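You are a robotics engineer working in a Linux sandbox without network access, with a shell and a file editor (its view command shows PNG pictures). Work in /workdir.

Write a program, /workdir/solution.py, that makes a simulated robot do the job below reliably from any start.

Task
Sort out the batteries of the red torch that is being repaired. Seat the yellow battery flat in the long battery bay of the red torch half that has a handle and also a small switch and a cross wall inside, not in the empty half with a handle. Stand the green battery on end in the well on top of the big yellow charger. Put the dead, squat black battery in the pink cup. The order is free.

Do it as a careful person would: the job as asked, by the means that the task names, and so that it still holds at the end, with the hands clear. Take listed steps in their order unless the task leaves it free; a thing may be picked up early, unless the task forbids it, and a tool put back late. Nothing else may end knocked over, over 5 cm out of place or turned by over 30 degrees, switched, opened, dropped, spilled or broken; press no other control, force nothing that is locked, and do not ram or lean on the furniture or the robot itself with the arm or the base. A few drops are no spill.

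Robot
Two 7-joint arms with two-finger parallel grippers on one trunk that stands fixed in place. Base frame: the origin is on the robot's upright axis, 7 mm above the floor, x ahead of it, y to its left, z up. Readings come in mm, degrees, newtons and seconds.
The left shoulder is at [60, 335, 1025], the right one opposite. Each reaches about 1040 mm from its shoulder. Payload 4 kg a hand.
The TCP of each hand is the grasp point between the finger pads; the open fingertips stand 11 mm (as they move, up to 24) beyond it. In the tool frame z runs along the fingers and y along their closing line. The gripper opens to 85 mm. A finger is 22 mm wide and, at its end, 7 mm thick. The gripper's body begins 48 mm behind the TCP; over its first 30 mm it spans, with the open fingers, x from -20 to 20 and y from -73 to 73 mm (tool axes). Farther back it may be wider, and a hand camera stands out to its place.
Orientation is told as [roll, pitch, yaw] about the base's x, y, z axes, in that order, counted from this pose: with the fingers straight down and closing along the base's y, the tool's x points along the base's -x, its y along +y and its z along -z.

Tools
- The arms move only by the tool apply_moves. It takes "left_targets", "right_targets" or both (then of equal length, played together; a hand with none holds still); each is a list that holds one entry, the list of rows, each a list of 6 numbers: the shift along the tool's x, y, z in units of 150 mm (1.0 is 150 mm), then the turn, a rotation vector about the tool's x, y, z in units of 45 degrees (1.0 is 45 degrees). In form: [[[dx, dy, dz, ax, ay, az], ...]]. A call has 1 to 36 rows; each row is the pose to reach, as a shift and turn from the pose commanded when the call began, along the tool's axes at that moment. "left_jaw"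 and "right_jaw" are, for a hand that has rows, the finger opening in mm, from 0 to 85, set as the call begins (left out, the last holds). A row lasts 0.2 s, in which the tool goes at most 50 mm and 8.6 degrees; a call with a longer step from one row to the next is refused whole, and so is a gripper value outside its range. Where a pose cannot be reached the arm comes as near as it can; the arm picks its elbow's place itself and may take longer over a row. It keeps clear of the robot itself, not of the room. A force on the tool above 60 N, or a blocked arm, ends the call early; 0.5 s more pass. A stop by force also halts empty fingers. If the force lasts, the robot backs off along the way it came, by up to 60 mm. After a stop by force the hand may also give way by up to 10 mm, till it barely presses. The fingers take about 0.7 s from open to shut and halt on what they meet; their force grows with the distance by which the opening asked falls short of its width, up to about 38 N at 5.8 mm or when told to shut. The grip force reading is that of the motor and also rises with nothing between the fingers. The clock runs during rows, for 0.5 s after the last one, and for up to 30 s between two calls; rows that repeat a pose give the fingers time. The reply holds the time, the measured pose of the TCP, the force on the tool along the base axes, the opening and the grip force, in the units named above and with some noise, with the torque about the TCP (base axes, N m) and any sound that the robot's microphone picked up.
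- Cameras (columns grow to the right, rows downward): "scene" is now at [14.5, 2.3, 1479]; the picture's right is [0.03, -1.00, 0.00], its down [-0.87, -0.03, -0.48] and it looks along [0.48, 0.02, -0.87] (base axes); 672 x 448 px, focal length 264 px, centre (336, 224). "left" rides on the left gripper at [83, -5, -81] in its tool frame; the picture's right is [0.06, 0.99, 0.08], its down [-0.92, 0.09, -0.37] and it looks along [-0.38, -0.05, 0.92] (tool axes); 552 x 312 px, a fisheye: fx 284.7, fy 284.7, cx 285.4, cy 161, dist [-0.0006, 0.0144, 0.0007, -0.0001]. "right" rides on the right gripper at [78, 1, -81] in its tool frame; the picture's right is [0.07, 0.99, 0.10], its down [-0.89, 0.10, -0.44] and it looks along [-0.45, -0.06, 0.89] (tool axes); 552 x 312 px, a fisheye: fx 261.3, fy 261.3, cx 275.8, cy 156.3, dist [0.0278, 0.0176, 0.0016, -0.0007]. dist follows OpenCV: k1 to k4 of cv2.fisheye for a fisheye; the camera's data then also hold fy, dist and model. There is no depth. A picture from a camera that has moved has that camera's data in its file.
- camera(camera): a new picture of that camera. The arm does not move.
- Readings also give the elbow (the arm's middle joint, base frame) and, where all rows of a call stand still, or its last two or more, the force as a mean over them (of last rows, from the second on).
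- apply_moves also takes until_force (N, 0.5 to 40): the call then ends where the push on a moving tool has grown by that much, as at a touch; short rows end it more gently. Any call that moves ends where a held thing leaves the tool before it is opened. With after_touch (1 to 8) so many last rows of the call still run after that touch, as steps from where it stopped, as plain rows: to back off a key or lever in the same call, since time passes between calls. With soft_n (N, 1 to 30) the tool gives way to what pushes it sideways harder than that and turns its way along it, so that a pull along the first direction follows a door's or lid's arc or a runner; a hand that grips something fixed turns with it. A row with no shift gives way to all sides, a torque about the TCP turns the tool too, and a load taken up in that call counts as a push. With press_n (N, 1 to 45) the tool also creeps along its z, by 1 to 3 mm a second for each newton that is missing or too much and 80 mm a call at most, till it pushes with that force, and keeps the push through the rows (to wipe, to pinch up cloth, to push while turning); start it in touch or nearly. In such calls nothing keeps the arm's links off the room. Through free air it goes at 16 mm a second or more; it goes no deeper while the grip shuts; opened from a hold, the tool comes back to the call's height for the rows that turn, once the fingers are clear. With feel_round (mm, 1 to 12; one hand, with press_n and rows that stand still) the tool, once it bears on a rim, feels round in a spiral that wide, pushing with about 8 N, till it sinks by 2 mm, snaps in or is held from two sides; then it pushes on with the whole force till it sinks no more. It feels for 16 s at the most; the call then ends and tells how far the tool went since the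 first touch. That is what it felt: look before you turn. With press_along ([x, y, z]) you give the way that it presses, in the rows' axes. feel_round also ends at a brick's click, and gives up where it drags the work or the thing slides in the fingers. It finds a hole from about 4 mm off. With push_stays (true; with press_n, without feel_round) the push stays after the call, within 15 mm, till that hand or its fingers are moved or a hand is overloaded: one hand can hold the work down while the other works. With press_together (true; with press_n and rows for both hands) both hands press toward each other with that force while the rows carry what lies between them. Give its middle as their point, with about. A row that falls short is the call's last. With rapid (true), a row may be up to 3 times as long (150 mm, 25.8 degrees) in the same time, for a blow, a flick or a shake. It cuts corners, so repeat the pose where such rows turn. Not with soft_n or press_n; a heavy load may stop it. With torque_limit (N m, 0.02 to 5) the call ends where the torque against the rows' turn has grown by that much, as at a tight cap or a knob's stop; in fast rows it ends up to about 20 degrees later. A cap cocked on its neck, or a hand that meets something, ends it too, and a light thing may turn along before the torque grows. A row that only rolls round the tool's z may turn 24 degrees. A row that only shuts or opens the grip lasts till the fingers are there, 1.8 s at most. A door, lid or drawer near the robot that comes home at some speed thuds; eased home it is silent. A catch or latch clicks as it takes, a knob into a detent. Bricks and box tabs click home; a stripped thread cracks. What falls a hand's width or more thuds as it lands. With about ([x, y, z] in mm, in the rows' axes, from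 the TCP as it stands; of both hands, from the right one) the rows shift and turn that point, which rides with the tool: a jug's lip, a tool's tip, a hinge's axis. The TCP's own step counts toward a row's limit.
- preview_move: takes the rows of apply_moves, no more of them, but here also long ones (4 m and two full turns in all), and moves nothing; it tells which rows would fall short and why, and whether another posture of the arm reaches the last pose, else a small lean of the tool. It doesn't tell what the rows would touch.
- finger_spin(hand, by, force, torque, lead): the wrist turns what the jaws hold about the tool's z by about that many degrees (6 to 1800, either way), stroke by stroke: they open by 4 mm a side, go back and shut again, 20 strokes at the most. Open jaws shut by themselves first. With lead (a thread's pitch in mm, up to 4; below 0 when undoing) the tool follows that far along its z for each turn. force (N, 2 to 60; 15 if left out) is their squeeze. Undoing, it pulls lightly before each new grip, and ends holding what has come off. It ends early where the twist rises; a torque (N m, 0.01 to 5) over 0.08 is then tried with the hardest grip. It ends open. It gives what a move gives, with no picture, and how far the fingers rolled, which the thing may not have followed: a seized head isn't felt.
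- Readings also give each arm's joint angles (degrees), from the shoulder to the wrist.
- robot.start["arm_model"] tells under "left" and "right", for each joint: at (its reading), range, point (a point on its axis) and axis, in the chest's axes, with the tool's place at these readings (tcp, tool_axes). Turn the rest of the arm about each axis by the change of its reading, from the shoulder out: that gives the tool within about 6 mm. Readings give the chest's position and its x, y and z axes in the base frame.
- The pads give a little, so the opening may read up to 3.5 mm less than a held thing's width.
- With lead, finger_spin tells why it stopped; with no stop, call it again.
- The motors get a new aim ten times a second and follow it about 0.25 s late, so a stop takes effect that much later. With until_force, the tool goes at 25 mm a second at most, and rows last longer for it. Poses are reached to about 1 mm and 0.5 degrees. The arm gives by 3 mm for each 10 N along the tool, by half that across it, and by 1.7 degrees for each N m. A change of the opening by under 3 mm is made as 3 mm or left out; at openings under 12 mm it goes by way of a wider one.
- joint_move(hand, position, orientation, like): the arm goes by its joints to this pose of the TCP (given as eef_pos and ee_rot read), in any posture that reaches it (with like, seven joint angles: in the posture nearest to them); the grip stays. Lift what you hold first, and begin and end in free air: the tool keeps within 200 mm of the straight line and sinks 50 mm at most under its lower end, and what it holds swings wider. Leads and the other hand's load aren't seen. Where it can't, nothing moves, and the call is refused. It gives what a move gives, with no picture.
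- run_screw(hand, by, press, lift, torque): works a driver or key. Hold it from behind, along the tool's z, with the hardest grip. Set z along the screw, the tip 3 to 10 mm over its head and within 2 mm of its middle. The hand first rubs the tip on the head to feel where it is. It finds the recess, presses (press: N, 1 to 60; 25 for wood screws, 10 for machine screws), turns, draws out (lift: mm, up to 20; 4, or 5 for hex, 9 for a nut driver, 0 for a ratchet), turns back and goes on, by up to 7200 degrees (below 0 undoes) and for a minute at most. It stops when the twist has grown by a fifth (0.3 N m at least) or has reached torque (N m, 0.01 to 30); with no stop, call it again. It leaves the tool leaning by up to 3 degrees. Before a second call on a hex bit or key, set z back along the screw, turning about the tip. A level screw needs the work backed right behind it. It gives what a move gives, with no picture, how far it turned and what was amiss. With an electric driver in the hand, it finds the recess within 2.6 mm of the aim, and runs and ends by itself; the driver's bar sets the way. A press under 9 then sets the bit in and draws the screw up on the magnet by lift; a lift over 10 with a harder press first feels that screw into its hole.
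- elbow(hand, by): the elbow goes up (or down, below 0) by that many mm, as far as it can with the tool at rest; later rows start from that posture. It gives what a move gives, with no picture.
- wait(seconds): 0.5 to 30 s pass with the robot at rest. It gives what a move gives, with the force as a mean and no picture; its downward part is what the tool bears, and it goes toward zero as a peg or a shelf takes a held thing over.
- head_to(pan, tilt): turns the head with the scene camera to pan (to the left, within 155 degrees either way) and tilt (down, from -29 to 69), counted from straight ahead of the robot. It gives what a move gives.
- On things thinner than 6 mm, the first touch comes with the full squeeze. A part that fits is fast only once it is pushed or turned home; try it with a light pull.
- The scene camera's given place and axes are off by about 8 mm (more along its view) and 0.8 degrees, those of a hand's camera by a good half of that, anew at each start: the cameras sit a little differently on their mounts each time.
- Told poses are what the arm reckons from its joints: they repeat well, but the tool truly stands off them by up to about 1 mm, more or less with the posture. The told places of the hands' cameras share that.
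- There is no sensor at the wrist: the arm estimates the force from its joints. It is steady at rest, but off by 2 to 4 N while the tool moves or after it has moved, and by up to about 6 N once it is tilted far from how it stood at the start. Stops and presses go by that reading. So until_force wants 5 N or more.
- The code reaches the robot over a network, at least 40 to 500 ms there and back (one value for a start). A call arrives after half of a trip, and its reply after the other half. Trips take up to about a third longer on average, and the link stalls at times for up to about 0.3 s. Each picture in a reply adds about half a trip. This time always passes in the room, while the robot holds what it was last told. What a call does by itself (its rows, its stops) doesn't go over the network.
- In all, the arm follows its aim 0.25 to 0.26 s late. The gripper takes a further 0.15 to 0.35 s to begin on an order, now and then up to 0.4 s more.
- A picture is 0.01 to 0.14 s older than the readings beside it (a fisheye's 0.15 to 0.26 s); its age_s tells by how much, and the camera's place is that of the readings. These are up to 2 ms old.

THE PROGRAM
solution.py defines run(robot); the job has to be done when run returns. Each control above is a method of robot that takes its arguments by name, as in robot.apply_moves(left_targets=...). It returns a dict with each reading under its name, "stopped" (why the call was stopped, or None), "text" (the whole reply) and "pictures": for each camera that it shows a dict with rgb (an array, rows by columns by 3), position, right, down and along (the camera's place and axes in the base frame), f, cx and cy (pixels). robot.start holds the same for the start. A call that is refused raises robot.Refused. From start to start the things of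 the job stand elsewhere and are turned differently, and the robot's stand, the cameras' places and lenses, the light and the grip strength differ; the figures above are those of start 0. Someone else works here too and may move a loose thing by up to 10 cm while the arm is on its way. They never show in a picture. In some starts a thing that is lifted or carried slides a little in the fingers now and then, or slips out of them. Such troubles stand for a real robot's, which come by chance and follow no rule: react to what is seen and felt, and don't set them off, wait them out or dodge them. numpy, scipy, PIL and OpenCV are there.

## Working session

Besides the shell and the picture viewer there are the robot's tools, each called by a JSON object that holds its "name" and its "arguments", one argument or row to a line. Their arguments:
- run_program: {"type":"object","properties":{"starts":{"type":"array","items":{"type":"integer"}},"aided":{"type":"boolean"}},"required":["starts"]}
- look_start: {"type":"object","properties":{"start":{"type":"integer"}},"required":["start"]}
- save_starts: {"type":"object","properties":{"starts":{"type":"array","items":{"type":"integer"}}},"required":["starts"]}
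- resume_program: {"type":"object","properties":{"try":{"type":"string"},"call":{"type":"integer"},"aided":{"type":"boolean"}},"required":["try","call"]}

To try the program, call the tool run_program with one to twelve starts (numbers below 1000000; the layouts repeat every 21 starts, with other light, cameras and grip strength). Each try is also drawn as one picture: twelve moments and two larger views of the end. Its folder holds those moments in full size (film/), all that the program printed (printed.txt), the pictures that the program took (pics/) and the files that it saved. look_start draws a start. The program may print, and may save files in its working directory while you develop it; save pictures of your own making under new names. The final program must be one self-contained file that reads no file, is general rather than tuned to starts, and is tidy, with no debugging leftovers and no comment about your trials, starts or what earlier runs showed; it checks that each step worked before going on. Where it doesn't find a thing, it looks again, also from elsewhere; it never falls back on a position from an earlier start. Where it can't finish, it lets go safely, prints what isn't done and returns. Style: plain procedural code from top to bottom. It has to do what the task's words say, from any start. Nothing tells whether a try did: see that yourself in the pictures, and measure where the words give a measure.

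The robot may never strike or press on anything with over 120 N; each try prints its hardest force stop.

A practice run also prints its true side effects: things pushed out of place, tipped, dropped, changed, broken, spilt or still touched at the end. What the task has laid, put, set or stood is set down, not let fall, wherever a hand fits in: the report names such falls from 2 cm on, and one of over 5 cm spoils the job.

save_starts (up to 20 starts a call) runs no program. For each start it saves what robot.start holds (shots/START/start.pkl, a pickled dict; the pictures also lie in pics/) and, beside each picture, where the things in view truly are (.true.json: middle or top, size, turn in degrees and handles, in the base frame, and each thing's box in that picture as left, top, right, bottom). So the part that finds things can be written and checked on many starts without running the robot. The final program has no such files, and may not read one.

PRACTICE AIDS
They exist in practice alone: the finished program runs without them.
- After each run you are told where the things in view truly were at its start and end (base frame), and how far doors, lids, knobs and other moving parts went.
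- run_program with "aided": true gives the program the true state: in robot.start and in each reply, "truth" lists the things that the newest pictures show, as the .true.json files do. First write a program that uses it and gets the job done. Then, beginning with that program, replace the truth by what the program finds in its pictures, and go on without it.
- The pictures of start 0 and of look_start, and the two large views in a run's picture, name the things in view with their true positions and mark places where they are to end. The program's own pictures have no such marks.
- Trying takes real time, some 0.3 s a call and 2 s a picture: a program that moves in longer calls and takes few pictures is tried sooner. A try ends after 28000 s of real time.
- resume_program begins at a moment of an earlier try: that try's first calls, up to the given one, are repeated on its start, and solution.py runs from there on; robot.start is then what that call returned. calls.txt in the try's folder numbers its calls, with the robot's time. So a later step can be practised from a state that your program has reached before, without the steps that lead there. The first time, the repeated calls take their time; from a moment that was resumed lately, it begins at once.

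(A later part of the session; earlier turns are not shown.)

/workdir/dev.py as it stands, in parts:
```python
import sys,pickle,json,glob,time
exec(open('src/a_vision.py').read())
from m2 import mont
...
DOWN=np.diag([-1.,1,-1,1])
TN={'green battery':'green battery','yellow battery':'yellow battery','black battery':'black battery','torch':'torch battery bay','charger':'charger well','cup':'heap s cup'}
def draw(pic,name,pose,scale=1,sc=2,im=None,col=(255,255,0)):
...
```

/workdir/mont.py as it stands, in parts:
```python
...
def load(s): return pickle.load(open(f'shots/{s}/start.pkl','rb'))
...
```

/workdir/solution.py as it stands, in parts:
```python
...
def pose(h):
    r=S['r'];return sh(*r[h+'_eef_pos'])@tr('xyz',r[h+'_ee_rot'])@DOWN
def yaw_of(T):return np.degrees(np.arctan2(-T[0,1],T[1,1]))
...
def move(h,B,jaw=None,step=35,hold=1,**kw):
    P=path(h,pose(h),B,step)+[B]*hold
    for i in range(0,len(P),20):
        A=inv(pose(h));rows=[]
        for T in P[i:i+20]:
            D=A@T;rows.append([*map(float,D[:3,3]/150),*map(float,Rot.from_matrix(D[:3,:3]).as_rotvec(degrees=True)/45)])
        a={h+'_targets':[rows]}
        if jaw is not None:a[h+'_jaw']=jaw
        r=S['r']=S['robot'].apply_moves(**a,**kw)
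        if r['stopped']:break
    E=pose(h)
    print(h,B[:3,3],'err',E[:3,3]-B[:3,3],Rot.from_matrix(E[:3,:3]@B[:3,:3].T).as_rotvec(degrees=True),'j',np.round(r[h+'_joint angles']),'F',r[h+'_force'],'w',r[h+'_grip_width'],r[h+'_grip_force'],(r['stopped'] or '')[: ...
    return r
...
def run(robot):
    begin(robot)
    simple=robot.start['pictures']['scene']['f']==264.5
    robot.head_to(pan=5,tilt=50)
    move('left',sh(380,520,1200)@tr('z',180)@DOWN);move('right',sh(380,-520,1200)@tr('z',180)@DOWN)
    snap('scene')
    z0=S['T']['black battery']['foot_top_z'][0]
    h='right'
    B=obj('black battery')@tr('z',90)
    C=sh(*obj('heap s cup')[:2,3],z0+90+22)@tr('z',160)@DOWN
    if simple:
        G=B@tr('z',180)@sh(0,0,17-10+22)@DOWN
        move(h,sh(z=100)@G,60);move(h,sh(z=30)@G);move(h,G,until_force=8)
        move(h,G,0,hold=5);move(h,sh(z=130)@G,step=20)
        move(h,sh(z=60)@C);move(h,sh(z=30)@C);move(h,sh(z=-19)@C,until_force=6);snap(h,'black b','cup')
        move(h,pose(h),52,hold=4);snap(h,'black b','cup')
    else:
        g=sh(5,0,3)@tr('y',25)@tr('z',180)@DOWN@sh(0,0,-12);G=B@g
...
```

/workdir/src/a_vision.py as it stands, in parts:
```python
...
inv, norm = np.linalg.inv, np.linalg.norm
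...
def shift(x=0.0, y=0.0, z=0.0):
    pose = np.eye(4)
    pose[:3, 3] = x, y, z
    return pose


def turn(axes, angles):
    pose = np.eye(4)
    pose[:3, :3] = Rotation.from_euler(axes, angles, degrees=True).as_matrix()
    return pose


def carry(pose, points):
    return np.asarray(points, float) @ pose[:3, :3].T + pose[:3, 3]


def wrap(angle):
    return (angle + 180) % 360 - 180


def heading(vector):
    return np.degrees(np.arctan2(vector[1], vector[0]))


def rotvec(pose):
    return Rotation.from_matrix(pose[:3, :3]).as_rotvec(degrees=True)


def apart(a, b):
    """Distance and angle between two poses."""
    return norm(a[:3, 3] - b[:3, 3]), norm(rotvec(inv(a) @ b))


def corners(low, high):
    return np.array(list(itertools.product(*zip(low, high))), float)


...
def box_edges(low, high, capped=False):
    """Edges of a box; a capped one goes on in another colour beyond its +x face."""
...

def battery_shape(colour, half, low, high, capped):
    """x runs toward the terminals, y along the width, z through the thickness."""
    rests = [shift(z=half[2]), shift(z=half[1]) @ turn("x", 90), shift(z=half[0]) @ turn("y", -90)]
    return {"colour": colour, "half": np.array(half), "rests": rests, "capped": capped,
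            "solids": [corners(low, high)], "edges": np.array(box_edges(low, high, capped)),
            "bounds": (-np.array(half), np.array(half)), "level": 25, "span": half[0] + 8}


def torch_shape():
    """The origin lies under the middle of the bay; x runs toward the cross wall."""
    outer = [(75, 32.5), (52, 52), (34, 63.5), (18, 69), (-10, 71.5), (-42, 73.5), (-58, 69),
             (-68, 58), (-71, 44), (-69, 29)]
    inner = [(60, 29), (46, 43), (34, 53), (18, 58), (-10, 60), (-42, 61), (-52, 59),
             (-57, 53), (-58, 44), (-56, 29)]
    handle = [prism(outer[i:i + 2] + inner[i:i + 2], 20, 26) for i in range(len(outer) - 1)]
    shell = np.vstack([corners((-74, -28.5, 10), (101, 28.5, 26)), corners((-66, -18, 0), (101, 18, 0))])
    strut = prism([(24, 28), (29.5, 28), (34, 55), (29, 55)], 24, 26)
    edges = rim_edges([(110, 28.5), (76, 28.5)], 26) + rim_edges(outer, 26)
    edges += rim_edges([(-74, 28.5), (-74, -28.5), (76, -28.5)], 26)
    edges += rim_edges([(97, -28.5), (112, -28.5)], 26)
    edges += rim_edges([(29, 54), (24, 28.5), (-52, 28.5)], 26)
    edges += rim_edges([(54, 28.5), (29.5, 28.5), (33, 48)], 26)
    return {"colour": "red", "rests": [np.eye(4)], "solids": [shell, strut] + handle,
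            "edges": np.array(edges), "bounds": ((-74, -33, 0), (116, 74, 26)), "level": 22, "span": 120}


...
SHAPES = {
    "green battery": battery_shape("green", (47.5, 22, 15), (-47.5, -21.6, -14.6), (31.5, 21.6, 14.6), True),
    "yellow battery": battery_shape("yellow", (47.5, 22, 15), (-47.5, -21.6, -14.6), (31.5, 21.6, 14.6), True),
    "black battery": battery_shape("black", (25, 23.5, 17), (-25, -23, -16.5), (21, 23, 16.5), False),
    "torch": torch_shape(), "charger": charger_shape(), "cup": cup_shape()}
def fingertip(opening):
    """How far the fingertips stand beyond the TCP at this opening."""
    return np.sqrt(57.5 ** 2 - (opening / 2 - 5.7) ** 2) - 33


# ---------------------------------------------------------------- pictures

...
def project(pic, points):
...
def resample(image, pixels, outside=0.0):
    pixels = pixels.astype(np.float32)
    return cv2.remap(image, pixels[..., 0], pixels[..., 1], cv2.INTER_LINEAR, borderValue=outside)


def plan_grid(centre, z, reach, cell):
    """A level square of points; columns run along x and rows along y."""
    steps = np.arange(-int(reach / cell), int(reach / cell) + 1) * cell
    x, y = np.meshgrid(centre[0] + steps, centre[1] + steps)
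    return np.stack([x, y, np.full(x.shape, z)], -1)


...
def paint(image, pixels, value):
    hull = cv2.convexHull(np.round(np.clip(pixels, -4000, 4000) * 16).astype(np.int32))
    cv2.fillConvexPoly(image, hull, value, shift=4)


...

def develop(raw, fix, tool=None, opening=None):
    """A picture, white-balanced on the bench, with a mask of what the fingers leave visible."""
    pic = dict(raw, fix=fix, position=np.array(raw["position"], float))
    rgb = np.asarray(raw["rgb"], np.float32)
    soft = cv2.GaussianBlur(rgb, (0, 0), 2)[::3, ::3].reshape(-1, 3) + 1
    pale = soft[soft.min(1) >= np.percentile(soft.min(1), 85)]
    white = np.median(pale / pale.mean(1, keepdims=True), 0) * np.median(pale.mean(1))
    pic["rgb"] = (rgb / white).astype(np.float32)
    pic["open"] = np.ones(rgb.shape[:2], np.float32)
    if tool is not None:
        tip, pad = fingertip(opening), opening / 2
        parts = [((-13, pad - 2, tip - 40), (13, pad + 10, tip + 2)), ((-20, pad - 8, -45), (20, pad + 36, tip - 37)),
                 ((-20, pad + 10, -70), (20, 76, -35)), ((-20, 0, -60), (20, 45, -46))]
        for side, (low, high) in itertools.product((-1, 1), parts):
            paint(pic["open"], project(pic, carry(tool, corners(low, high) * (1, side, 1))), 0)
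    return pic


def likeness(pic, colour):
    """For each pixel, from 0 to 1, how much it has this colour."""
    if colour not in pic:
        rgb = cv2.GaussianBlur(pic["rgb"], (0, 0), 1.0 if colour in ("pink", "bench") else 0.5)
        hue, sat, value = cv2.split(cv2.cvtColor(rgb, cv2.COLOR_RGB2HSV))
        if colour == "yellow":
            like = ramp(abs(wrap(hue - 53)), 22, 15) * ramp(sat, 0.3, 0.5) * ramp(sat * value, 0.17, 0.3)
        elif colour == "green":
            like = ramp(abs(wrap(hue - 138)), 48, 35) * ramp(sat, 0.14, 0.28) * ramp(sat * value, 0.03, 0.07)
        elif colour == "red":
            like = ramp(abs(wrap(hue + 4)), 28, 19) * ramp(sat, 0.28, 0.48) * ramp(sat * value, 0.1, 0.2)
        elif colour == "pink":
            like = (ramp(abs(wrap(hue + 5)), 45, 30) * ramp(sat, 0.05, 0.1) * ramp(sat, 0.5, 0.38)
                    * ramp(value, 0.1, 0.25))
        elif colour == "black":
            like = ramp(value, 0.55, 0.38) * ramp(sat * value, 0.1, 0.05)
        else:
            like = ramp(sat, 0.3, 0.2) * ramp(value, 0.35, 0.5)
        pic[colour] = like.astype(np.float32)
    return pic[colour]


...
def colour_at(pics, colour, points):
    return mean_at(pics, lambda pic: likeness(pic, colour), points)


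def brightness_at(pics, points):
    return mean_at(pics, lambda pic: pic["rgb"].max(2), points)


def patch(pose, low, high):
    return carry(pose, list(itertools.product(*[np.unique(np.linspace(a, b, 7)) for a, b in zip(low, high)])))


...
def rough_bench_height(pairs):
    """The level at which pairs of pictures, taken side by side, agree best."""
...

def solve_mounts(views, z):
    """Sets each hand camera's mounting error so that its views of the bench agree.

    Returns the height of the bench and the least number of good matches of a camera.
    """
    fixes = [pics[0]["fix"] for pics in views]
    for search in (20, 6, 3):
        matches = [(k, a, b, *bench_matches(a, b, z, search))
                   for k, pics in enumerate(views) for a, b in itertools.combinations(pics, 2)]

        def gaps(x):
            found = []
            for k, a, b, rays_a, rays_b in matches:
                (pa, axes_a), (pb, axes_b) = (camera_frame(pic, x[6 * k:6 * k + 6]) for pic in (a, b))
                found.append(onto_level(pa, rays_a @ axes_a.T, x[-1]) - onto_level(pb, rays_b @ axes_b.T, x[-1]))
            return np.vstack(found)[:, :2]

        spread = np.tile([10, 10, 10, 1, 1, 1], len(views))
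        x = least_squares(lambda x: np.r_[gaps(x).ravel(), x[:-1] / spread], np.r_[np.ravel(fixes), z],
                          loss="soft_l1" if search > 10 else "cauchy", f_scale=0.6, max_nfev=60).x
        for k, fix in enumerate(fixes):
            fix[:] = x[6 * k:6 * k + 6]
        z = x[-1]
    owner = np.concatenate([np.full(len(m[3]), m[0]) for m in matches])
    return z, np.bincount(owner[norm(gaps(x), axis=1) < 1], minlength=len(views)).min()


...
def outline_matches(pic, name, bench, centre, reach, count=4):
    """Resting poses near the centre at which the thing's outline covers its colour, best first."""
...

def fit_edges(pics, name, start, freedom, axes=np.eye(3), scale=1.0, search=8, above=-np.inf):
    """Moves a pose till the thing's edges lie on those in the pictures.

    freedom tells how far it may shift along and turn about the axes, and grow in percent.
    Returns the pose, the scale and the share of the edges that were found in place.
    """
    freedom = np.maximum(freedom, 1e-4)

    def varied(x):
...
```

```bash
cd /workdir; python3 - <<'E'
s=open('src/a_vision.py').read()
a=s.index('def battery_shape');b=s.index('def torch_shape')
s=s[:a]+'''def battery_shape(colour, half, low, high, capped):
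    """x runs toward the terminals, y along the width, z through the thickness.

    half is the half size overall; low and high bound the part that has the colour.
    """
    rests = [shift(z=half[2]), shift(z=half[0]) @ turn("y", -90), shift(z=half[1]) @ turn("x", 90)]
    return {"colour": colour, "half": np.array(half), "rests": rests if capped else rests[:2],
            "solids": [corners(low, high)], "edges": np.array(box_edges(low, high, capped)),
            "bounds": (-np.array(half), np.array(half)), "level": 25, "span": half[0] + 10}


'''+s[b:]
s=s.replace('(-47.5, -21.6, -14.6), (31.5, 21.6, 14.6)','(-47.5, -21.6, -14.3), (30.9, 21.6, 14.3)')
s=s.replace('(25, 23.5, 17), (-25, -23, -16.5), (21, 23, 16.5)','(23, 23.5, 17), (-22.7, -22.8, -15.7), (22.7, 22.8, 15.7)')
a=s.index('def develop');b=s.index('def likeness')
s=s[:a]+'''def develop(raw, fix):
    """A picture that is white-balanced on the bench, with a mask of where its view is open."""
    rgb = np.asarray(raw["rgb"], np.float32)
    soft = cv2.GaussianBlur(rgb, (0, 0), 2)[::3, ::3].reshape(-1, 3) + 1
    pale = soft[soft.min(1) >= np.percentile(soft.min(1), 85)]
    white = np.median(pale / pale.mean(1, keepdims=True), 0) * np.median(pale.mean(1))
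    return dict(raw, fix=fix, position=np.array(raw["position"], float), rgb=(rgb / white).astype(np.float32),
                open=np.ones(rgb.shape[:2], np.float32))


def hide_fingers(pic, tool, opening):
    tip, pad = fingertip(opening), opening / 2
    parts = [((-13, pad - 1.5, tip - 40), (13, pad + 10, tip + 2)),
             ((-20, pad - 3, -45), (20, pad + 36, tip - 37)),
             ((-20, pad + 10, -70), (20, 76, -35))]
    for side, (low, high) in itertools.product((-1, 1), parts):
        paint(pic["open"], project(pic, carry(tool, corners(low, high) * (1, side, 1))), 0)


'''+s[b:]
open('src/a_vision.py','w').write(s)
E
cat > src/b_motion.py <<'E'


# ---------------------------------------------------------------- moving the arms

HANDS = ("left", "right")
SHOULDERS = {"left": np.array([60.0, 335.0, 1025.0]), "right": np.array([60.0, -335.0, 1025.0])}
UPRIGHT = turn("x", 180)  # fingers down, camera toward +x
TRAVEL_HEIGHT = 135  # over the bench; the tallest things on it are lower


def tool_pose(job, hand):
    reply = job["reply"]
    return shift(*reply[hand + "_eef_pos"]) @ turn("xyz", reply[hand + "_ee_rot"]) @ turn("y", 180)


def opening_of(job, hand):
    return job["reply"][hand + "_grip_width"]


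def hand_points(opening):
    """Points on the outside of fingers, linkage, body, camera and wrist, in the tool frame."""
    tip, pad = fingertip(opening), opening / 2
    rings = [(11, pad + 7, tip), (11, pad + 14, tip - 18), (14, pad + 22, tip - 36), (18, pad + 32, tip - 52),
             (20, 72, -80), (37, 37, -110), (45, 35, -150), (45, 35, -210), (48, 48, -310)]
    points = [(i * x, j * y, z) for x, y, z in rings for i in (-1, 1) for j in (-1, 1)]
    return np.array(points + [(x, y, z) for x, z in ((-52, -85), (93, -84), (100, -107)) for y in (-16, 16)])


def moving_points(job, hand):
    """The hand's points together with those of the battery in it."""
    points = hand_points(opening_of(job, hand))
    if hand in job["held"]:
        name, hold = job["held"][hand]
        points = np.vstack([points, carry(hold, corners(*SHAPES[name]["bounds"]))])
    return points


def posture(hand, pose):
    """Stretch of the arm, and bend and roll of its wrist, with the elbow up."""
    wrist = pose[:3, 3] - 310 * pose[:3, 2] - SHOULDERS[hand]
    stretch = norm(wrist)
    way = wrist / stretch
    up = (0, 0, 1) - way[2] * way
    cos = min(1, max(-1, (stretch ** 2 + 314 ** 2 - 421 ** 2) / (2 * 314 * stretch)))
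    forearm = (cos * way - np.sqrt(1 - cos ** 2) * up / norm(up)) @ pose[:3, :3]
    return stretch, np.degrees(np.arctan2(norm(forearm[:2]), forearm[2])), heading(forearm)


def wrist_roll(job, hand):
    read = job["reply"][hand + "_joint angles"][6] * (-1 if hand == "left" else 1)
    return read + wrap(posture(hand, job["aim"][hand])[2] - read)


def between(a, b, shares, swing=None):
    """Poses on the way from a to b; swing is the turn about the vertical, the short one if left out."""
    if swing is None:
        swing = wrap(heading(b[:, 1]) - heading(a[:, 1]))
    rest = np.radians(rotvec(inv(a) @ turn("z", -swing) @ b))
    poses = []
    for s in shares:
        pose = turn("z", s * swing) @ a
        pose[:3, :3] = pose[:3, :3] @ cv2.Rodrigues(s * rest)[0]
        pose[:3, 3] = (1 - s) * a[:3, 3] + s * b[:3, 3]
        poses.append(pose)
    return poses


def swing_to(hand, a, b, roll):
    """The way round from a to b that keeps the wrist within its range, and the roll at b."""
    short = wrap(heading(b[:, 1]) - heading(a[:, 1]))
    ways = []
    for swing in (short, short - np.copysign(360, short)):
        rolls = [posture(hand, pose)[2] for pose in between(a, b, np.linspace(0, 1, 19), swing)]
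        ways.append((swing, roll + wrap(np.diff(rolls)).sum()))
    return min(ways, key=lambda way: abs(way[1]) + 0.1 * abs(way[0]))


def glide(a, b, step=45, swing=None):
    """Rows from a to b that start and stop gently."""
    samples = between(a, b, np.linspace(0, 1, 9), swing)
    angle = 8 * max(apart(p, q)[1] for p, q in zip(samples, samples[1:]))
    count = int(1.5 * max(apart(a, b)[0] / step, angle / 8)) + 1
    s = np.arange(1, count + 1) / count
    return between(a, b, s * s * (3 - 2 * s), swing)


def rows_from(start, poses):
    steps = [inv(start) @ pose for pose in poses]
    return [[np.r_[step[:3, 3] / 150, rotvec(step) / 45].tolist() for step in steps]]


def follow(job, hand, poses, jaw=None, **options):
    """Sends the hand through the poses. True if it came to the last one without being stopped."""
    if jaw is not None:
        options[hand + "_jaw"] = float(jaw)
    while poses:
        start = job["aim"][hand]
        count = next((i for i, pose in enumerate(poses[:36]) if apart(start, pose)[1] > 170), 36)
        part, poses = poses[:count], poses[count:]
        job["reply"] = job["robot"].apply_moves(**{hand + "_targets": rows_from(start, part)}, **options)
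        reached = tool_pose(job, hand)
        distance, angle = apart(part[-1], reached)
        if job["reply"]["stopped"] or distance > 8 or angle > 3:
            job["aim"][hand] = reached
            return False
        job["aim"][hand] = between(part[-1], reached, [0.4 if distance < 1.5 else 0.8])[0]
    return True


def go(job, hand, goal, step=30, **options):
    return follow(job, hand, glide(job["aim"][hand], goal, step) + [goal], **options)


def lower(job, hand, goal, force):
    """Goes slowly to the goal. False if the hand or its load meets something on the way."""
    start = job["aim"][hand]
    distance, angle = apart(start, goal)
    shares = np.linspace(0, 1, int(max(distance / 3, angle / 1.5)) + 2)[1:]
    return follow(job, hand, between(start, goal, shares), until_force=force)


def set_jaw(job, hand, opening):
    return follow(job, hand, [job["aim"][hand]] * 5, jaw=opening)


def raised(pose, points, z):
    """The pose, lifted till none of the points that ride on it is under z."""
    return shift(z=max(0, z - carry(pose, points)[:, 2].min())) @ pose


def route(hand, start, goal, roll, points, z):
    """Rows that rise, cross above z and sink to the goal, and the wrist's roll at the end."""
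    top_a, top_b = raised(start, points, z), raised(goal, points, z)
    roll += wrap(posture(hand, top_a)[2] - posture(hand, start)[2])
    swing, roll = swing_to(hand, top_a, top_b, roll)
    roll += wrap(posture(hand, goal)[2] - posture(hand, top_b)[2])
    across = [raised(pose, points, z) for pose in glide(top_a, top_b, 40, swing)]
    return glide(start, top_a, 35) + across + glide(top_b, goal, 35) + [goal], roll


def travel(job, hand, goal, height=TRAVEL_HEIGHT, jaw=None):
    """Moves a hand across the bench, after taking the other one out of its way."""
    for other in set(job["at work"]) - {hand}:
        park(job, other)
    job["at work"].add(hand)
    poses, _ = route(hand, job["aim"][hand], goal, wrist_roll(job, hand), moving_points(job, hand),
                     job["bench"] + height)
    return follow(job, hand, poses, jaw=jaw)


def park(job, hand):
    """Takes a hand up and aside, out of the view of the head camera."""
    goal = shift(380, np.copysign(500, SHOULDERS[hand][1]), 1190) @ UPRIGHT
    poses, _ = route(hand, job["aim"][hand], goal, wrist_roll(job, hand), moving_points(job, hand),
                     job["bench"] + TRAVEL_HEIGHT)
    follow(job, hand, poses)
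    job["at work"].discard(hand)


def in_reach(job, hand, stops, points, height):
    """Asks the robot whether the hand can travel to these poses, one after the other."""
    poses, roll = [job["aim"][hand]], wrist_roll(job, hand)
    for stop in stops:
        leg, roll = route(hand, poses[-1], stop, roll, points, job["bench"] + height)
        poses += [leg[i] for i in np.unique(np.linspace(0, len(leg) - 1, 36 // len(stops)).astype(int))]
    try:
        reply = job["robot"].preview_move(**{hand + "_targets": rows_from(poses[0], poses[1:])})
    except job["robot"].Refused:
        return False
    return "fall short" not in reply["text"]


# ---------------------------------------------------------------- looking round

def take_picture(job, camera):
    pic = develop(job["robot"].camera(camera=camera)["pictures"][camera], job["fix"][camera])
    if camera in HANDS:
        hide_fingers(pic, tool_pose(job, camera), opening_of(job, camera))
    return pic


def hide_load(job, hand, pic):
    if hand in job["held"]:
        name, hold = job["held"][hand]
        half = SHAPES[name]["half"] + 2.5
        paint(pic["open"], project(pic, patch(tool_pose(job, hand) @ hold, -half, half)), 0)


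def view_pose(hand, spot, height, aside=0.0, yaw=0.0, tilt=-19.0):
    """A tool pose from which the hand's camera, this high over the spot, has the spot in view."""
    facing = shift(*spot) @ turn("z", heading(spot - SHOULDERS[hand]) + yaw)
    camera = facing @ shift(height * np.tan(np.radians(tilt + 19)), aside, height)
    return camera @ turn("y", tilt) @ UPRIGHT @ shift(-80, 0, 81)


def view_spot(job, hand, spot, height):
    """Two pictures from above, from the left and the right of a spot; wider apart to see past a load."""
    spot = np.array([spot[0], spot[1], job["bench"]])
    aside, height = (130, height + 70) if hand in job["held"] else (45, height)
    pics = []
    for side in (1, -1):
        travel(job, hand, view_pose(hand, spot, height, side * aside), jaw=None if hand in job["held"] else 85)
        pics.append(take_picture(job, hand))
        hide_load(job, hand, pics[-1])
    return pics


def view_scene(job, pan=0.0):
    for hand in set(job["at work"]) - set(job["held"]):
        park(job, hand)
    job["reply"] = job["robot"].head_to(pan=pan, tilt=50.0)
    return take_picture(job, "scene")


def calibrate(job):
    """Views the bench from several sides with each hand, to learn its height and the cameras' mounts."""
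    sides = [(0, 0, -19), (90, 0, -19), (0, 80, -50), (0, 80, 12), (0, 0, 8), (0, -80, 12), (0, -80, -50)]
    views = [[], []]
    for ahead in (620, 690):
        for hand, pics in zip(HANDS, views):
            spot = np.array([ahead, SHOULDERS[hand][1] + 40, job["bench"]])
            for aside, yaw, tilt in sides:
                travel(job, hand, view_pose(hand, spot, 290, aside, yaw, tilt), TRAVEL_HEIGHT + 30)
                pics.append(take_picture(job, hand))
        job["bench"], matches = solve_mounts(views, rough_bench_height([pics[:2] for pics in views]))
        if matches > 150:
            return views[0] + views[1]
    return None


def map_bench(job, scene, pics):
    """Finds the bench's outline and, over each spot of it, the level above which it was seen to be free."""
    grid = plan_grid((700, 0), job["bench"], 1200, 8)
    bare = (resample(likeness(scene, "bench"), project(scene, grid)) > 0.5).astype(np.uint8)
    labels = cv2.connectedComponents(cv2.morphologyEx(bare, cv2.MORPH_OPEN, np.ones((3, 3), np.uint8)))[1]
    votes = np.bincount(labels[(abs(grid[..., 0] - 700) < 150) & (abs(grid[..., 1]) < 500)], minlength=2)
    top = np.isin(labels, 1 + np.flatnonzero(votes[1:] >= 0.1 * votes[1:].max()))
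    job["outline"] = cv2.convexHull(grid[top][:, :2].astype(np.float32))
    inside = np.zeros(bare.shape, np.uint8)
    paint(inside, np.argwhere(top)[:, ::-1], 1)
    inside = cv2.erode(inside, np.ones((5, 5), np.uint8))
    clear = [cv2.erode(likeness(pic, "bench") * pic["open"], np.ones((2, 2), np.uint8)) for pic in pics]
    heights = np.zeros(bare.shape, np.float32)
    for level in range(10, 120, 10):
        free = sum(resample(image, project(pic, grid + (0, 0, level))) for pic, image in zip(pics, clear))
        heights[(free < 1.2) & (inside > 0) & (heights == level - 10)] = level
    job["heights"], job["heights origin"] = heights, grid[0, 0, :2]


def on_bench(job, point):
    """How far a point lies inside the bench's outline."""
    return cv2.pointPolygonTest(job["outline"], (float(point[0]), float(point[1])), True)


def crowding(job, points, but):
    """A cost for points that reach into known things, or into room that was not seen to be free."""
    heights = resample(job["heights"], ((points[:, :2] - job["heights origin"]) / 8)[None])[0]
    cost = np.clip(heights + job["bench"] - points[:, 2], 0, 20).sum() / 20
    cost += 5 * np.clip(job["bench"] + 3 - points[:, 2], 0, 10).sum()
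    for name, thing in job["things"].items():
        if name != but:
            low, high = SHAPES[name]["bounds"]
            local = carry(thing["inverse"], points)
            cost += np.clip(np.minimum(local - low, high - local).min(1) + 3, 0, 10).sum()
    return cost


def face_right_way(pics, name, pose):
    """Of the poses that give the same outline, the one that puts cap, terminals or well where they are seen."""
    if name == "charger":
        options = [pose @ shift(-5, -25) @ turn("z", yaw) @ shift(5, 25) for yaw in (0, 180)]
        merits = [-brightness_at(pics, patch(p, (-14, -21, 75), (14, 21, 75))) for p in options]
    elif name == "black battery" and abs(pose[2, 2]) > 0.7:
        options = [pose @ turn("z", yaw) for yaw in (0, 90, 180, 270)]
        merits = [colour_at(pics, "red", patch(p, (12, 12, 17), (17, 18, 17))) for p in options]
    elif name in ("green battery", "yellow battery") and abs(pose[2, 0]) < 0.7:
        axis = "z" if abs(pose[2, 2]) > abs(pose[2, 1]) else "y"
        options = [pose, pose @ shift(-16.6) @ turn(axis, 180)]
        caps = [patch(p, (34, -15, -12), (41, 15, 12)) for p in options]
        caps = [cap[cap[:, 2] >= np.percentile(cap[:, 2], 85) - 0.01] for cap in caps]
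        merits = [colour_at(pics, "black", cap) - brightness_at(pics, cap) for cap in caps]
    else:
        return pose
    return options[np.argmax(np.nan_to_num(merits, nan=-0.5))]


def is_right_thing(pics, name, pose):
    """Tells the torch half with the switch from the empty one."""
    return name != "torch" or colour_at(pics, "red", patch(pose, (87, -1, 12), (95, 7, 12))) < 0.6


def recognise(job, pics, name, spot, guess=None):
    """The best fit of the thing near a spot: how good it is, its pose and its scale."""
    levels = [job["bench"]]
    if "battery" in name and "charger" in job["things"]:
        if norm(job["things"]["charger"]["pose"][:2, 3] - spot[:2]) < 130:
            levels.append(job["bench"] + 75)
    starts = [match for pic in pics for level in levels for match in outline_matches(pic, name, level, spot, 130, 3)]
    starts = sorted(starts, key=lambda entry: -entry[0])
    starts = [entry for entry in starts if entry[0] > 0.35 and on_bench(job, entry[1][:, 3]) > -15][:6]
    if guess is not None:
        starts.append((0.6, guess))
    best = 0.0, None, 1.0
    for cover, start in starts:
        pose, _, _ = fit_edges(pics, name, start, [10, 10, 0, 0, 0, 10, 0])
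        pose = face_right_way(pics, name, pose)
        pose, scale, share = fit_edges(pics, name, pose, [5, 5, 0, 0, 0, 5, 1.5], search=4)
        if share < 0.75 and "battery" in name and cover > 0.5:
            leaning, _, found = fit_edges(pics, name, pose, [10, 10, 20, 25, 25, 10, 0], search=12)
            if found - 0.15 > share and carry(leaning, SHAPES[name]["solids"][0])[:, 2].min() > job["bench"] - 4:
                pose, scale, share = face_right_way(pics, name, leaning), 1.0, found - 0.15
        merit = 0.7 * share + 0.3 * cover - 4 * max(0, abs(scale - 1) - 0.04)
        if merit > best[0] and is_right_thing(pics, name, pose):
            best = merit, pose, scale
    return best


def remember(job, name, pose, scale):
    job["things"][name] = {"pose": pose, "inverse": inv(pose), "scale": scale}


def spots_to_search(job, name):
    """Where the thing was last, then where the head camera sees its like, then the bench bit by bit."""
    if name in job["things"]:
        yield job["things"].pop(name)["pose"][:3, 3]
    for pan in (None, 0.0, 25.0, -25.0):
        scene = job["scene"] if pan is None else view_scene(job, pan)
        matches = outline_matches(scene, name, job["bench"], (600, 0), 850, 40 if name == "black battery" else 6)
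        spots = [pose[:3, 3] for cover, pose in matches if cover > 0.35 and on_bench(job, pose[:, 3]) > -15
                 and min(norm(pose[:3, 3] - shoulder) for shoulder in SHOULDERS.values()) < 950]
        yield from spots[:1 if pan is None else 6]
    for x, y in itertools.product((580, 760), range(-700, 701, 200)):
        yield np.array([x, y, job["bench"]])


def locate(job, name):
    """Finds a thing and measures its pose from close by. False if it is nowhere to be seen."""
    guess = job["things"].get(name, {}).get("pose")
    height = 310 if name in ("charger", "cup") else 265
    searched = []
    for spot in spots_to_search(job, name):
        if any(norm(spot[:2] - old[:2]) < 50 for old in searched):
            continue
        for _ in range(2):
            searched.append(spot)
            hand = next(iter(job["held"]), "left" if spot[1] > 0 else "right")
            pics = view_spot(job, hand, spot, height)
            merit, pose, scale = recognise(job, pics, name, spot, guess)
            off = np.inf if pose is None else norm(pose[:2, 3] - spot[:2])
            if merit > 0.6 and off < 70:
                remember(job, name, pose, scale)
                job["views"][name] = pics
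                return True
            if merit < 0.3:
                break
            spot = pose[:3, 3]
    return False
E
cat > src/c_job.py <<'E'


# ---------------------------------------------------------------- choosing grips and places

TARGETS = {"green battery": "charger", "black battery": "cup", "yellow battery": "torch"}


def up_axis(pose):
    """The index of the body axis nearest to the vertical, and its upward direction in the body frame."""
    index = int(np.argmax(abs(pose[2, :3])))
    return index, np.eye(3)[index] * np.sign(pose[2, index])


def final_poses(job, name, pose):
    """Where the battery may end, each with a cost that favours terminals toward the contacts."""
    index, up = up_axis(pose)
    if name == "green battery":
        return [(cost, shift(z=79.5) @ turn("z", yaw) @ turn("y", pitch))
                for pitch, cost in ((90, 0), (-90, 15)) for yaw in (0, 180)]
    if name == "yellow battery" and index == 2:
        return [(cost, shift(z=20) @ turn("z", yaw) @ turn("x", 0 if up[2] > 0 else 180))
                for yaw, cost in ((0, 0), (180, 15))]
    if name == "black battery" and index != 2:
        return [(0, shift(z=27) @ turn("z", yaw) @ upright_on(up)) for yaw in range(0, 360, 30)]
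    return []


def upright_on(up):
    """A turn that points this body direction upward."""
    pose = np.eye(4)
    pose[:3, :3] = np.roll(up, 1), np.cross(up, np.roll(up, 1)), up
    return pose


def interim_poses(job, name, pose):
    """Bare places close by where the battery can be set on another face, to be gripped anew."""
    half = SHAPES[name]["half"]
    index = 2 if up_axis(pose)[0] == 0 else 0
    rest = shift(z=half[index]) @ upright_on(np.eye(3)[index])
    options = []
    for x, y, yaw in itertools.product(*[(-60, -30, -10, 0, 10, 30, 60)] * 2, range(0, 360, 30)):
        goal = shift(pose[0, 3] + x, pose[1, 3] + y, job["bench"]) @ turn("z", yaw) @ rest
        foot = patch(goal, -half - 7, half + 7)
        foot = foot[foot[:, 2] < job["bench"] - 6] + (0, 0, 7)
        own = (abs(carry(inv(pose), foot + (0, 0, 10))) < half + 3).all(1)
        bare = np.max([resample(likeness(pic, "bench"), project(pic, foot)[None])[0] for pic in job["views"][name]], 0)
        cost = 25 * np.mean((1 - bare) * ~own) + np.hypot(x, y) / 30 + max(0, 45 - on_bench(job, goal[:, 3])) / 3
        options.append((cost + crowding(job, foot + (0, 0, 10), name) / 5, yaw, goal))
    options.sort(key=lambda option: option[0])
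    return [(cost, goal) for yaw in range(0, 360, 30) for cost, _, goal in [o for o in options if o[1] == yaw][:3]]


def grips(name, pose, goal):
    """Tool poses in the battery's frame from which it can be both taken up and put down, with cost and width."""
    half = SHAPES[name]["half"]
    (first, up), (second, later_up) = up_axis(pose), up_axis(goal)
    if up @ later_up < 0:
        return
    for closing, side in itertools.product({1, 2} - {first, second}, (1, -1)):
        frame = np.eye(4)
        frame[:3, 1], frame[:3, 2] = side * np.eye(3)[closing], up
        frame[:3, 0] = np.cross(frame[:3, 1], up)
        if first != second:
            corner = (up + later_up) * (half - (19, 13, 12))
            for lean in range(15, 76, 5):
                tilt = turn("y", lean * (later_up @ frame[:3, 0]))
                yield (lean / 15 - 3) ** 2, shift(*corner) @ frame @ tilt @ UPRIGHT @ shift(z=-10), 2 * half[closing]
        else:
            depth = {"yellow battery": 13.5, "black battery": 12, "green battery": 28}[name]
            for tilt in [0] if name == "black battery" else range(-35, 26, 5):
                tips = up * (half[first] - depth + 11 * np.sin(np.radians(abs(tilt))))
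                grip = shift(*tips) @ frame @ turn("y", tilt) @ UPRIGHT @ shift(z=-fingertip(2 * half[closing]))
                yield (tilt / 15) ** 2 + (frame[0, 0] < -0.5), grip, 2 * half[closing]


def strain(job, hand, name, tool, opening):
    """A cost for a tool pose that is near the limits of the arm or near other things."""
    cost = 0.0
    for pose in (tool, shift(z=100) @ tool):
        stretch, bend, roll = posture(hand, pose)
        if stretch > 728:
            return np.inf
        beyond = (stretch - 670) / 25, (340 - stretch) / 30, (bend - 95) / 10, (30 - bend) / 10, (abs(roll) - 130) / 25
        cost += sum(max(0, b) ** 2 for b in beyond) / 2 + abs(roll) / 400
    return cost + crowding(job, carry(tool, hand_points(opening)), name)


def choose_plan(job, name, target):
    """The cheapest hand, grip and goal that are in reach; with no target the goal is on the bench."""
    pose = job["things"][name]["pose"]
    base = job["things"][target]["pose"] if target else np.eye(4)
    early = shift(z={"torch": 8, "cup": 20}.get(target, 0))
    plans = []
    for goal_cost, goal in (final_poses if target else interim_poses)(job, name, pose):
        for (grip_cost, grip, width), hand in itertools.product(grips(name, pose, goal), HANDS):
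            cost = goal_cost + grip_cost + strain(job, hand, name, pose @ grip, width + 14)
            if cost < np.inf:
                cost += strain(job, hand, name, early @ base @ goal @ grip, width + 4)
                plans.append({"cost": cost, "hand": hand, "grip": grip, "width": width, "goal": goal})
    height = {"torch": TRAVEL_HEIGHT, "charger": 100, "cup": 105}.get(target, 30)
    for plan in sorted(plans, key=lambda plan: plan["cost"])[:40]:
        grip = plan["grip"]
        points = np.vstack([hand_points(plan["width"]), carry(inv(grip), corners(*SHAPES[name]["bounds"]))])
        if plan["cost"] < 60 and in_reach(job, plan["hand"], [pose @ grip, base @ plan["goal"] @ grip], points, height):
            return dict(plan, name=name, target=target, height=height)
    return None


# ---------------------------------------------------------------- taking up and putting down

def still_there(job, pic, name, freedom):
    """Checks a thing's pose against a new picture and corrects it. False if it has been moved."""
    thing = job["things"][name]
    pose, _, share = fit_edges([pic], name, thing["pose"], [freedom, freedom, 0, 0, 0, freedom, 0],
                               scale=thing["scale"], search=6)
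    if share < 0.5 or max(apart(pose, thing["pose"])) > 4:
        return False
    remember(job, name, pose, thing["scale"])
    return True


def holds(job, plan):
    """True while the jaws stand at the battery's width; a lost one is next sought under the hand."""
    hand = plan["hand"]
    if hand in job["held"] and job["reply"]["stopped"]:
        job["reply"] = job["robot"].wait(seconds=0.5)
    if hand in job["held"] and abs(opening_of(job, hand) - plan["width"]) > 5:
        print(f"The {plan['name']} slipped out of the fingers.")
        remember(job, plan["name"], tool_pose(job, hand) @ job["held"].pop(hand)[1], 1.0)
    return hand in job["held"]


def measure_hold(job, plan, pic):
    """Finds how the battery now sits between the fingers, where it may have slid or swung."""
    name, hold = job["held"][plan["hand"]]
    tool = tool_pose(job, plan["hand"])
    pads = shift(z=12)
    best = 0.45, hold
    for drop, swing in itertools.product((0, 6), (0, -12, 12, -25, 25, -45, 45)):
        start = shift(z=-drop) @ tool @ pads @ turn("y", swing) @ inv(pads) @ hold
        pose, _, share = fit_edges([pic], name, start, [5, 0.5, 5, 0.3, 8, 0.3, 0], tool[:3, :3],
                                   job["things"][name]["scale"], search=12)
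        if share > best[0]:
            best = share, inv(tool) @ pose
        if share > 0.85:
            break
    job["held"][plan["hand"]] = name, best[1]


def take_up(job, plan):
    name, hand, grip = plan["name"], plan["hand"], plan["grip"]
    above = raised(job["things"][name]["pose"] @ grip, hand_points(plan["width"]),
                   carry(job["things"][name]["pose"], corners(*SHAPES[name]["bounds"]))[:, 2].max() + 25)
    if not travel(job, hand, above, jaw=plan["width"] + 14):
        return False
    if not still_there(job, take_picture(job, hand), name, 0.3):
        return False
    tool = job["things"][name]["pose"] @ grip
    if not lower(job, hand, tool, 8) and apart(tool, tool_pose(job, hand))[0] > 3:
        return False
    set_jaw(job, hand, 0)
    if abs(opening_of(job, hand) - plan["width"]) > 4:
        set_jaw(job, hand, plan["width"] + 14)
        return False
    job["held"][hand] = name, inv(grip)
    job["taken from"] = job["things"][name]["pose"]
    measure_hold(job, plan, take_picture(job, hand))
    return True


def tool_for(job, plan, pose):
    """The tool pose that brings the held battery to this pose."""
    return pose @ inv(job["held"][plan["hand"]][1])


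def goal_of(job, plan):
    return job["things"][plan["target"]]["pose"] @ plan["goal"] if plan["target"] else plan["goal"]


def bring_over(job, plan, lift):
    """Carries the battery to this height over its goal, checking there how it sits and where the goal is."""
    hand, target = plan["hand"], plan["target"]
    for _ in range(4):
        arrived = travel(job, hand, tool_for(job, plan, shift(z=lift) @ goal_of(job, plan)), plan["height"])
        if not holds(job, plan) or not arrived:
            return False
        pic = take_picture(job, hand)
        measure_hold(job, plan, pic)
        hide_load(job, hand, pic)
        if target is None or still_there(job, pic, target, 0.3):
            return go(job, hand, tool_for(job, plan, shift(z=lift) @ goal_of(job, plan))) and holds(job, plan)
        if not locate(job, target) or not holds(job, plan):
            return False
        if not in_reach(job, hand, [tool_for(job, plan, goal_of(job, plan))], moving_points(job, hand), plan["height"]):
            return False
    return False


def height_left(job, plan):
    """How far the held battery is still above its goal."""
    return (tool_pose(job, plan["hand"]) @ job["held"][plan["hand"]][1])[2, 3] - goal_of(job, plan)[2, 3]


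def let_go(job, plan, wider):
    hand = plan["hand"]
    set_jaw(job, hand, opening_of(job, hand) + wider)
    name, hold = job["held"].pop(hand)
    remember(job, name, tool_pose(job, hand) @ hold, job["things"][name]["scale"])


def put_on_bench(job, plan):
    if not bring_over(job, plan, 25):
        return False
    lower(job, plan["hand"], tool_for(job, plan, shift(z=-3) @ goal_of(job, plan)), 6)
    if not holds(job, plan) or height_left(job, plan) > 12:
        return False
    let_go(job, plan, 14)
    return True


def put_in_well(job, plan):
    hand = plan["hand"]
    for _ in range(3):
        if not bring_over(job, plan, 68):
            return False
        lower(job, hand, tool_for(job, plan, shift(z=-3) @ goal_of(job, plan)), 7)
        if not holds(job, plan):
            return False
        if height_left(job, plan) < 12:
            let_go(job, plan, 16)
            return go(job, hand, shift(z=15) @ job["aim"][hand] @ shift(z=-35))
        go(job, hand, shift(z=68 - height_left(job, plan)) @ job["aim"][hand], 10)
    return False


def put_in_cup(job, plan):
    """Lowers the battery as far as the fingers fit into the cup, and narrows them before they come out."""
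    hand = plan["hand"]
    if not bring_over(job, plan, 105):
        return False
    cup = job["things"]["cup"]
    tool = tool_for(job, plan, goal_of(job, plan))
    tool[2, 3] = max(tool[2, 3], job["bench"] + 90 * cup["scale"] - 34 + fingertip(plan["width"]))
    lower(job, hand, tool, 6)
    if not holds(job, plan) or height_left(job, plan) > 35:
        return False
    let_go(job, plan, 3.5)
    go(job, hand, shift(z=5) @ job["aim"][hand], 5)
    set_jaw(job, hand, 20)
    return go(job, hand, shift(z=50) @ job["aim"][hand], 10)


def put_in_bay(job, plan):
    """Sets the rear end in ahead of the low rib, draws it back to the rib, then lowers the front and presses."""
    hand = plan["hand"]

    def tool_at(ahead, lift, pitch):
        seat = shift(ahead, 0, 20 + lift) @ turn("y", pitch) @ shift(z=-20) @ plan["goal"]
        return tool_for(job, plan, job["things"]["torch"]["pose"] @ seat)

    if not bring_over(job, plan, 40):
        return False
    entered = go(job, hand, tool_at(2, 30, -5)) and lower(job, hand, tool_at(2, 7, -5), 6)
    if entered and go(job, hand, tool_at(-2, 7, -5), 2):
        lower(job, hand, tool_at(-2, 2, 0), 6)
    if not holds(job, plan) or height_left(job, plan) > 10:
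        return False
    go(job, hand, shift(z=1.5) @ job["aim"][hand])
    let_go(job, plan, 8)
    go(job, hand, shift(z=35) @ job["aim"][hand], 10)
    press_home(job, hand)
    return True


def press_home(job, hand):
    """Presses the yellow battery down between rib and contact springs with the shut fingers."""
    set_jaw(job, hand, 0)
    tips = carry(job["aim"][hand], [(-11, 0, fingertip(0)), (11, 0, fingertip(0))])
    spot = carry(job["things"]["torch"]["pose"], (15, 0, 35))
    touch = shift(*(spot - (*tips.mean(0)[:2], tips[:, 2].min()))) @ job["aim"][hand]
    go(job, hand, shift(z=18) @ touch)
    lower(job, hand, shift(z=-7) @ touch, 15)
    go(job, hand, shift(z=30) @ touch)


def put_back(job, plan):
    """Sets a battery that could not be placed down where it was taken from."""
    hand, back = plan["hand"], dict(plan, target=None, goal=job["taken from"])
    if holds(job, back) and not put_on_bench(job, back) and holds(job, back):
        lower(job, hand, shift(z=-height_left(job, back) - 3) @ job["aim"][hand], 6)
        let_go(job, back, 14)


# ---------------------------------------------------------------- the job

def is_in_place(job, name):
    """Judges from the latest views of its target whether a battery is where it belongs."""
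    target = TARGETS[name]
    pics, base = job["views"][target], job["things"][target]["pose"]
    if target == "cup":
        inside = patch(base, (-10, -10, 36), (10, 10, 36))
        return colour_at(pics, "black", inside) - colour_at(pics, "pink", inside) > 0.3
    for _, goal in final_poses(job, name, np.eye(4)):
        freedom = [3, 3, 5, 6, 6, 4, 0] if target == "torch" else [4, 4, 8, 2, 2, 8, 0]
        pose, _, share = fit_edges(pics, name, base @ goal, freedom,
                                   above=job["bench"] + (28 if target == "torch" else 80))
        off = abs(carry(inv(base), pose[:3, 3]) - goal[:3, 3])
        lean = np.degrees(np.arccos(min(1, abs(pose[2, :3]).max())))
        limits = (4, 6, 2.5, 3) if target == "torch" else (8, 8, 6, 12)
        if share > 0.55 and (np.r_[off, lean] < limits).all():
            remember(job, name, pose, 1.0)
            return True
    return False


def sort_battery(job, name):
    """Looks, plans, takes up and puts down, again and again till the battery is seen in its place."""
    target = TARGETS[name]
    put = {"charger": put_in_well, "cup": put_in_cup, "torch": put_in_bay, None: put_on_bench}
    for attempts_left in range(9, -1, -1):
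        if not locate(job, target):
            print(f"The {target} is not to be found.")
            return False
        if is_in_place(job, name):
            return True
        if not attempts_left:
            break
        if not locate(job, name):
            print(f"The {name} is not to be found.")
            return False
        plan = choose_plan(job, name, target) or choose_plan(job, name, None)
        if plan is None:
            print(f"No hand can take the {name} where it lies.")
            return False
        if take_up(job, plan) and not put[plan["target"]](job, plan):
            put_back(job, plan)
    return False


def run(robot):
    job = {"robot": robot, "reply": robot.start, "bench": 760.0, "things": {}, "views": {}, "held": {},
           "at work": set(HANDS), "fix": {camera: np.zeros(6) for camera in (*HANDS, "scene")}}
    job["aim"] = {hand: tool_pose(job, hand) for hand in HANDS}
    pics = calibrate(job)
    if pics is None:
        print("Not done: the bench was not recognised, so no battery was moved.")
        return
    job["scene"] = view_scene(job)
    map_bench(job, job["scene"], pics + [job["scene"]])
    done = {name: sort_battery(job, name) for name in TARGETS}
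    for hand in set(job["at work"]):
        park(job, hand)
    for name, target in TARGETS.items():
        print(f"Done: the {name} is in the {target}." if done[name] else f"Not done: the {name} is not in the {target}.")
E
cat > src/z_debug.py <<'E'


# ---- development logging
import pickle as _pk, sys as _sys, time as _time, traceback as _tb
np.set_printoptions(suppress=True, precision=1, linewidth=200)
_LOG = {"pics": [], "calls": []}
def _d(v):
    if isinstance(v, np.ndarray) and v.shape == (4, 4):
        i = int(np.argmax(abs(v[2, :3])))
        return f"<{v[:3,3]} yaw{heading(v[:3, 0 if i else 2]):.1f} up{'xyz'[i]}{'+' if v[2,i]>0 else '-'} lean{np.degrees(np.arccos(min(1,abs(v[2,i])))):.1f}>"
    if isinstance(v, (float, np.floating)): return f"{v:.3g}"
    if isinstance(v, tuple): return "(" + ", ".join(_d(x) for x in v) + ")"
    if isinstance(v, dict): return "{" + ", ".join(f"{k}:{_d(x)}" for k, x in v.items()) + "}"
    return str(v)
def _wrap(fn, after):
    f = globals()[fn]
    def g(*a, **k):
        r = f(*a, **k)
        after(r, *a, **k)
        return r
    globals()[fn] = g
def _stack():
    f, o = _sys._getframe(), []
    while f:
        if f.f_code.co_filename == _stack.__code__.co_filename and f.f_code.co_name[0] not in "_<" and f.f_code.co_name not in ("g", "run", "sort_battery"): o.append(f.f_code.co_name)
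        f = f.f_back
    return o
def _a_follow(r, job, hand, poses, jaw=None, **k):
    R = job["reply"]; st = _stack()
    if not r or not (set(st) & {"calibrate", "view_spot", "park"}):
        print(f"  mv c{_LOG['n']} t{R['t']} {'<'.join(st[:2])} {hand[0]} {poses[-1][:3,3]} e{tool_pose(job,hand)[:3,3]-poses[-1][:3,3]} {apart(tool_pose(job,hand),poses[-1])[1]:.1f} j{np.array(R[hand+'_joint angles']).astype(int)} F{R[hand+'_force']} w{R[hand+'_grip_width']} {'' if r else 'FALSE'} {(R['stopped'] or '').replace('the force on the tool changed by as much as was asked','TOUCH').split('; the commanded')[0]} {[(k,v) for k,v in R.items() if 'sound' in k or 'hear' in k or 'micro' in k] or ''}")
def _a_pic(r, job, camera):
    r["id"] = len(_LOG["pics"]); raw = dict(_LOG["last"]["pictures"][camera])
    _LOG["pics"].append(dict(camera=camera, raw=raw, tool=tool_pose(job, camera) if camera in HANDS else None, opening=opening_of(job, camera) if camera in HANDS else None, held=dict(job["held"]), stack=_stack(), things=dict(job["things"]), truth=_LOG["last"].get("truth")))
    if _LOG["last"].get("truth") and "calibrate" not in _stack():
        print("     truth", r["id"], "; ".join(f"{t['name'][:7]} {np.array(t.get('centre',t.get('top'))).astype(int)} {t['yaw']:.0f} {t.get('tilt','')}" for t in _LOG["last"]["truth"] if t["name"] in _LOG["focus"]))
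def _a_fit(r, pics, name, start, *a, **k):
    st = _stack()
    if st[0] in ("still_there", "is_in_place", "measure_hold"):
        print(f"   fit {st[0]} {name} pics{[p['id'] for p in pics]} {_d(r)} d{r[0][:3,3]-start[:3,3]} r{rotvec(r[0]@inv(start))}")
def _a_place(r, job, name):
    extra = ""
    if name[0] == "b":
        P = patch(job["things"]["cup"]["pose"], (-10, -10, 36), (10, 10, 36)); V = job["views"]["cup"]
        extra = _d((colour_at(V, "black", P), colour_at(V, "pink", P), brightness_at(V, P)))
    print("INPLACE", name, r, extra)
_wrap("follow", _a_follow); _wrap("take_picture", _a_pic); _wrap("fit_edges", _a_fit); _wrap("is_in_place", _a_place)
_wrap("solve_mounts", lambda r, views, z: print("CAL", z, _d(r), f"{r[0]:.2f}", [np.round(v[0]["fix"], 2).tolist() for v in views]))
_wrap("recognise", lambda r, job, pics, name, spot, guess=None: (print("SEE", name, [p["id"] for p in pics], spot, _d(r)), _LOG["calls"].append((name, [p["id"] for p in pics], spot, guess, r))))
_wrap("choose_plan", lambda r, job, name, target, *a: print("PLAN", _d(r)))
_wrap("in_reach", lambda r, *a: r or print("   noreach", _LOG["last"]["text"][:170]))
_sb = sort_battery
def sort_battery(job, name):
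    _LOG["focus"] = (name, {"g": "charger well", "b": "heap s cup", "y": "torch battery bay"}[name[0]]); _LOG["job"] = job
    return _sb(job, name)
_run = run
class _Proxy:
    def __init__(s, r): s._r = r; s.start = r.start; s.Refused = r.Refused
    def __getattr__(s, n):
        def call(**k):
            _LOG["n"] = _LOG.get("n", 0) + 1
            try: r = getattr(s._r, n)(**k)
            except s.Refused as e:
                print("REFUSED", n, e); _LOG["last"] = {"text": "refused"}; raise
            _LOG["last"] = r
            return r
        return call
def run(robot):
    t = _time.process_time()
    try: _run(_Proxy(robot))
    finally:
        job = {k: v for k, v in _LOG.pop("job", {}).items() if k not in ("robot", "views", "scene")}
        _pk.dump(dict(_LOG, job=job), open("log.pkl", "wb"))
        print("cpu", round(_time.process_time() - t), "." * 2000)
E
cat > mk.sh <<'E'
cat src/a_vision.py src/b_motion.py src/c_job.py > solution.py
[ "$1" = dbg ] && cat src/z_debug.py >> solution.py
[ -n "$2" ] && cat $2 >> solution.py
python3 -c "exec(open('solution.py').read())"
E
sed -i 's/, "\." \* 2000)/)/' src/z_debug.py
bash mk.sh dbg
```

```text
(no output)
```

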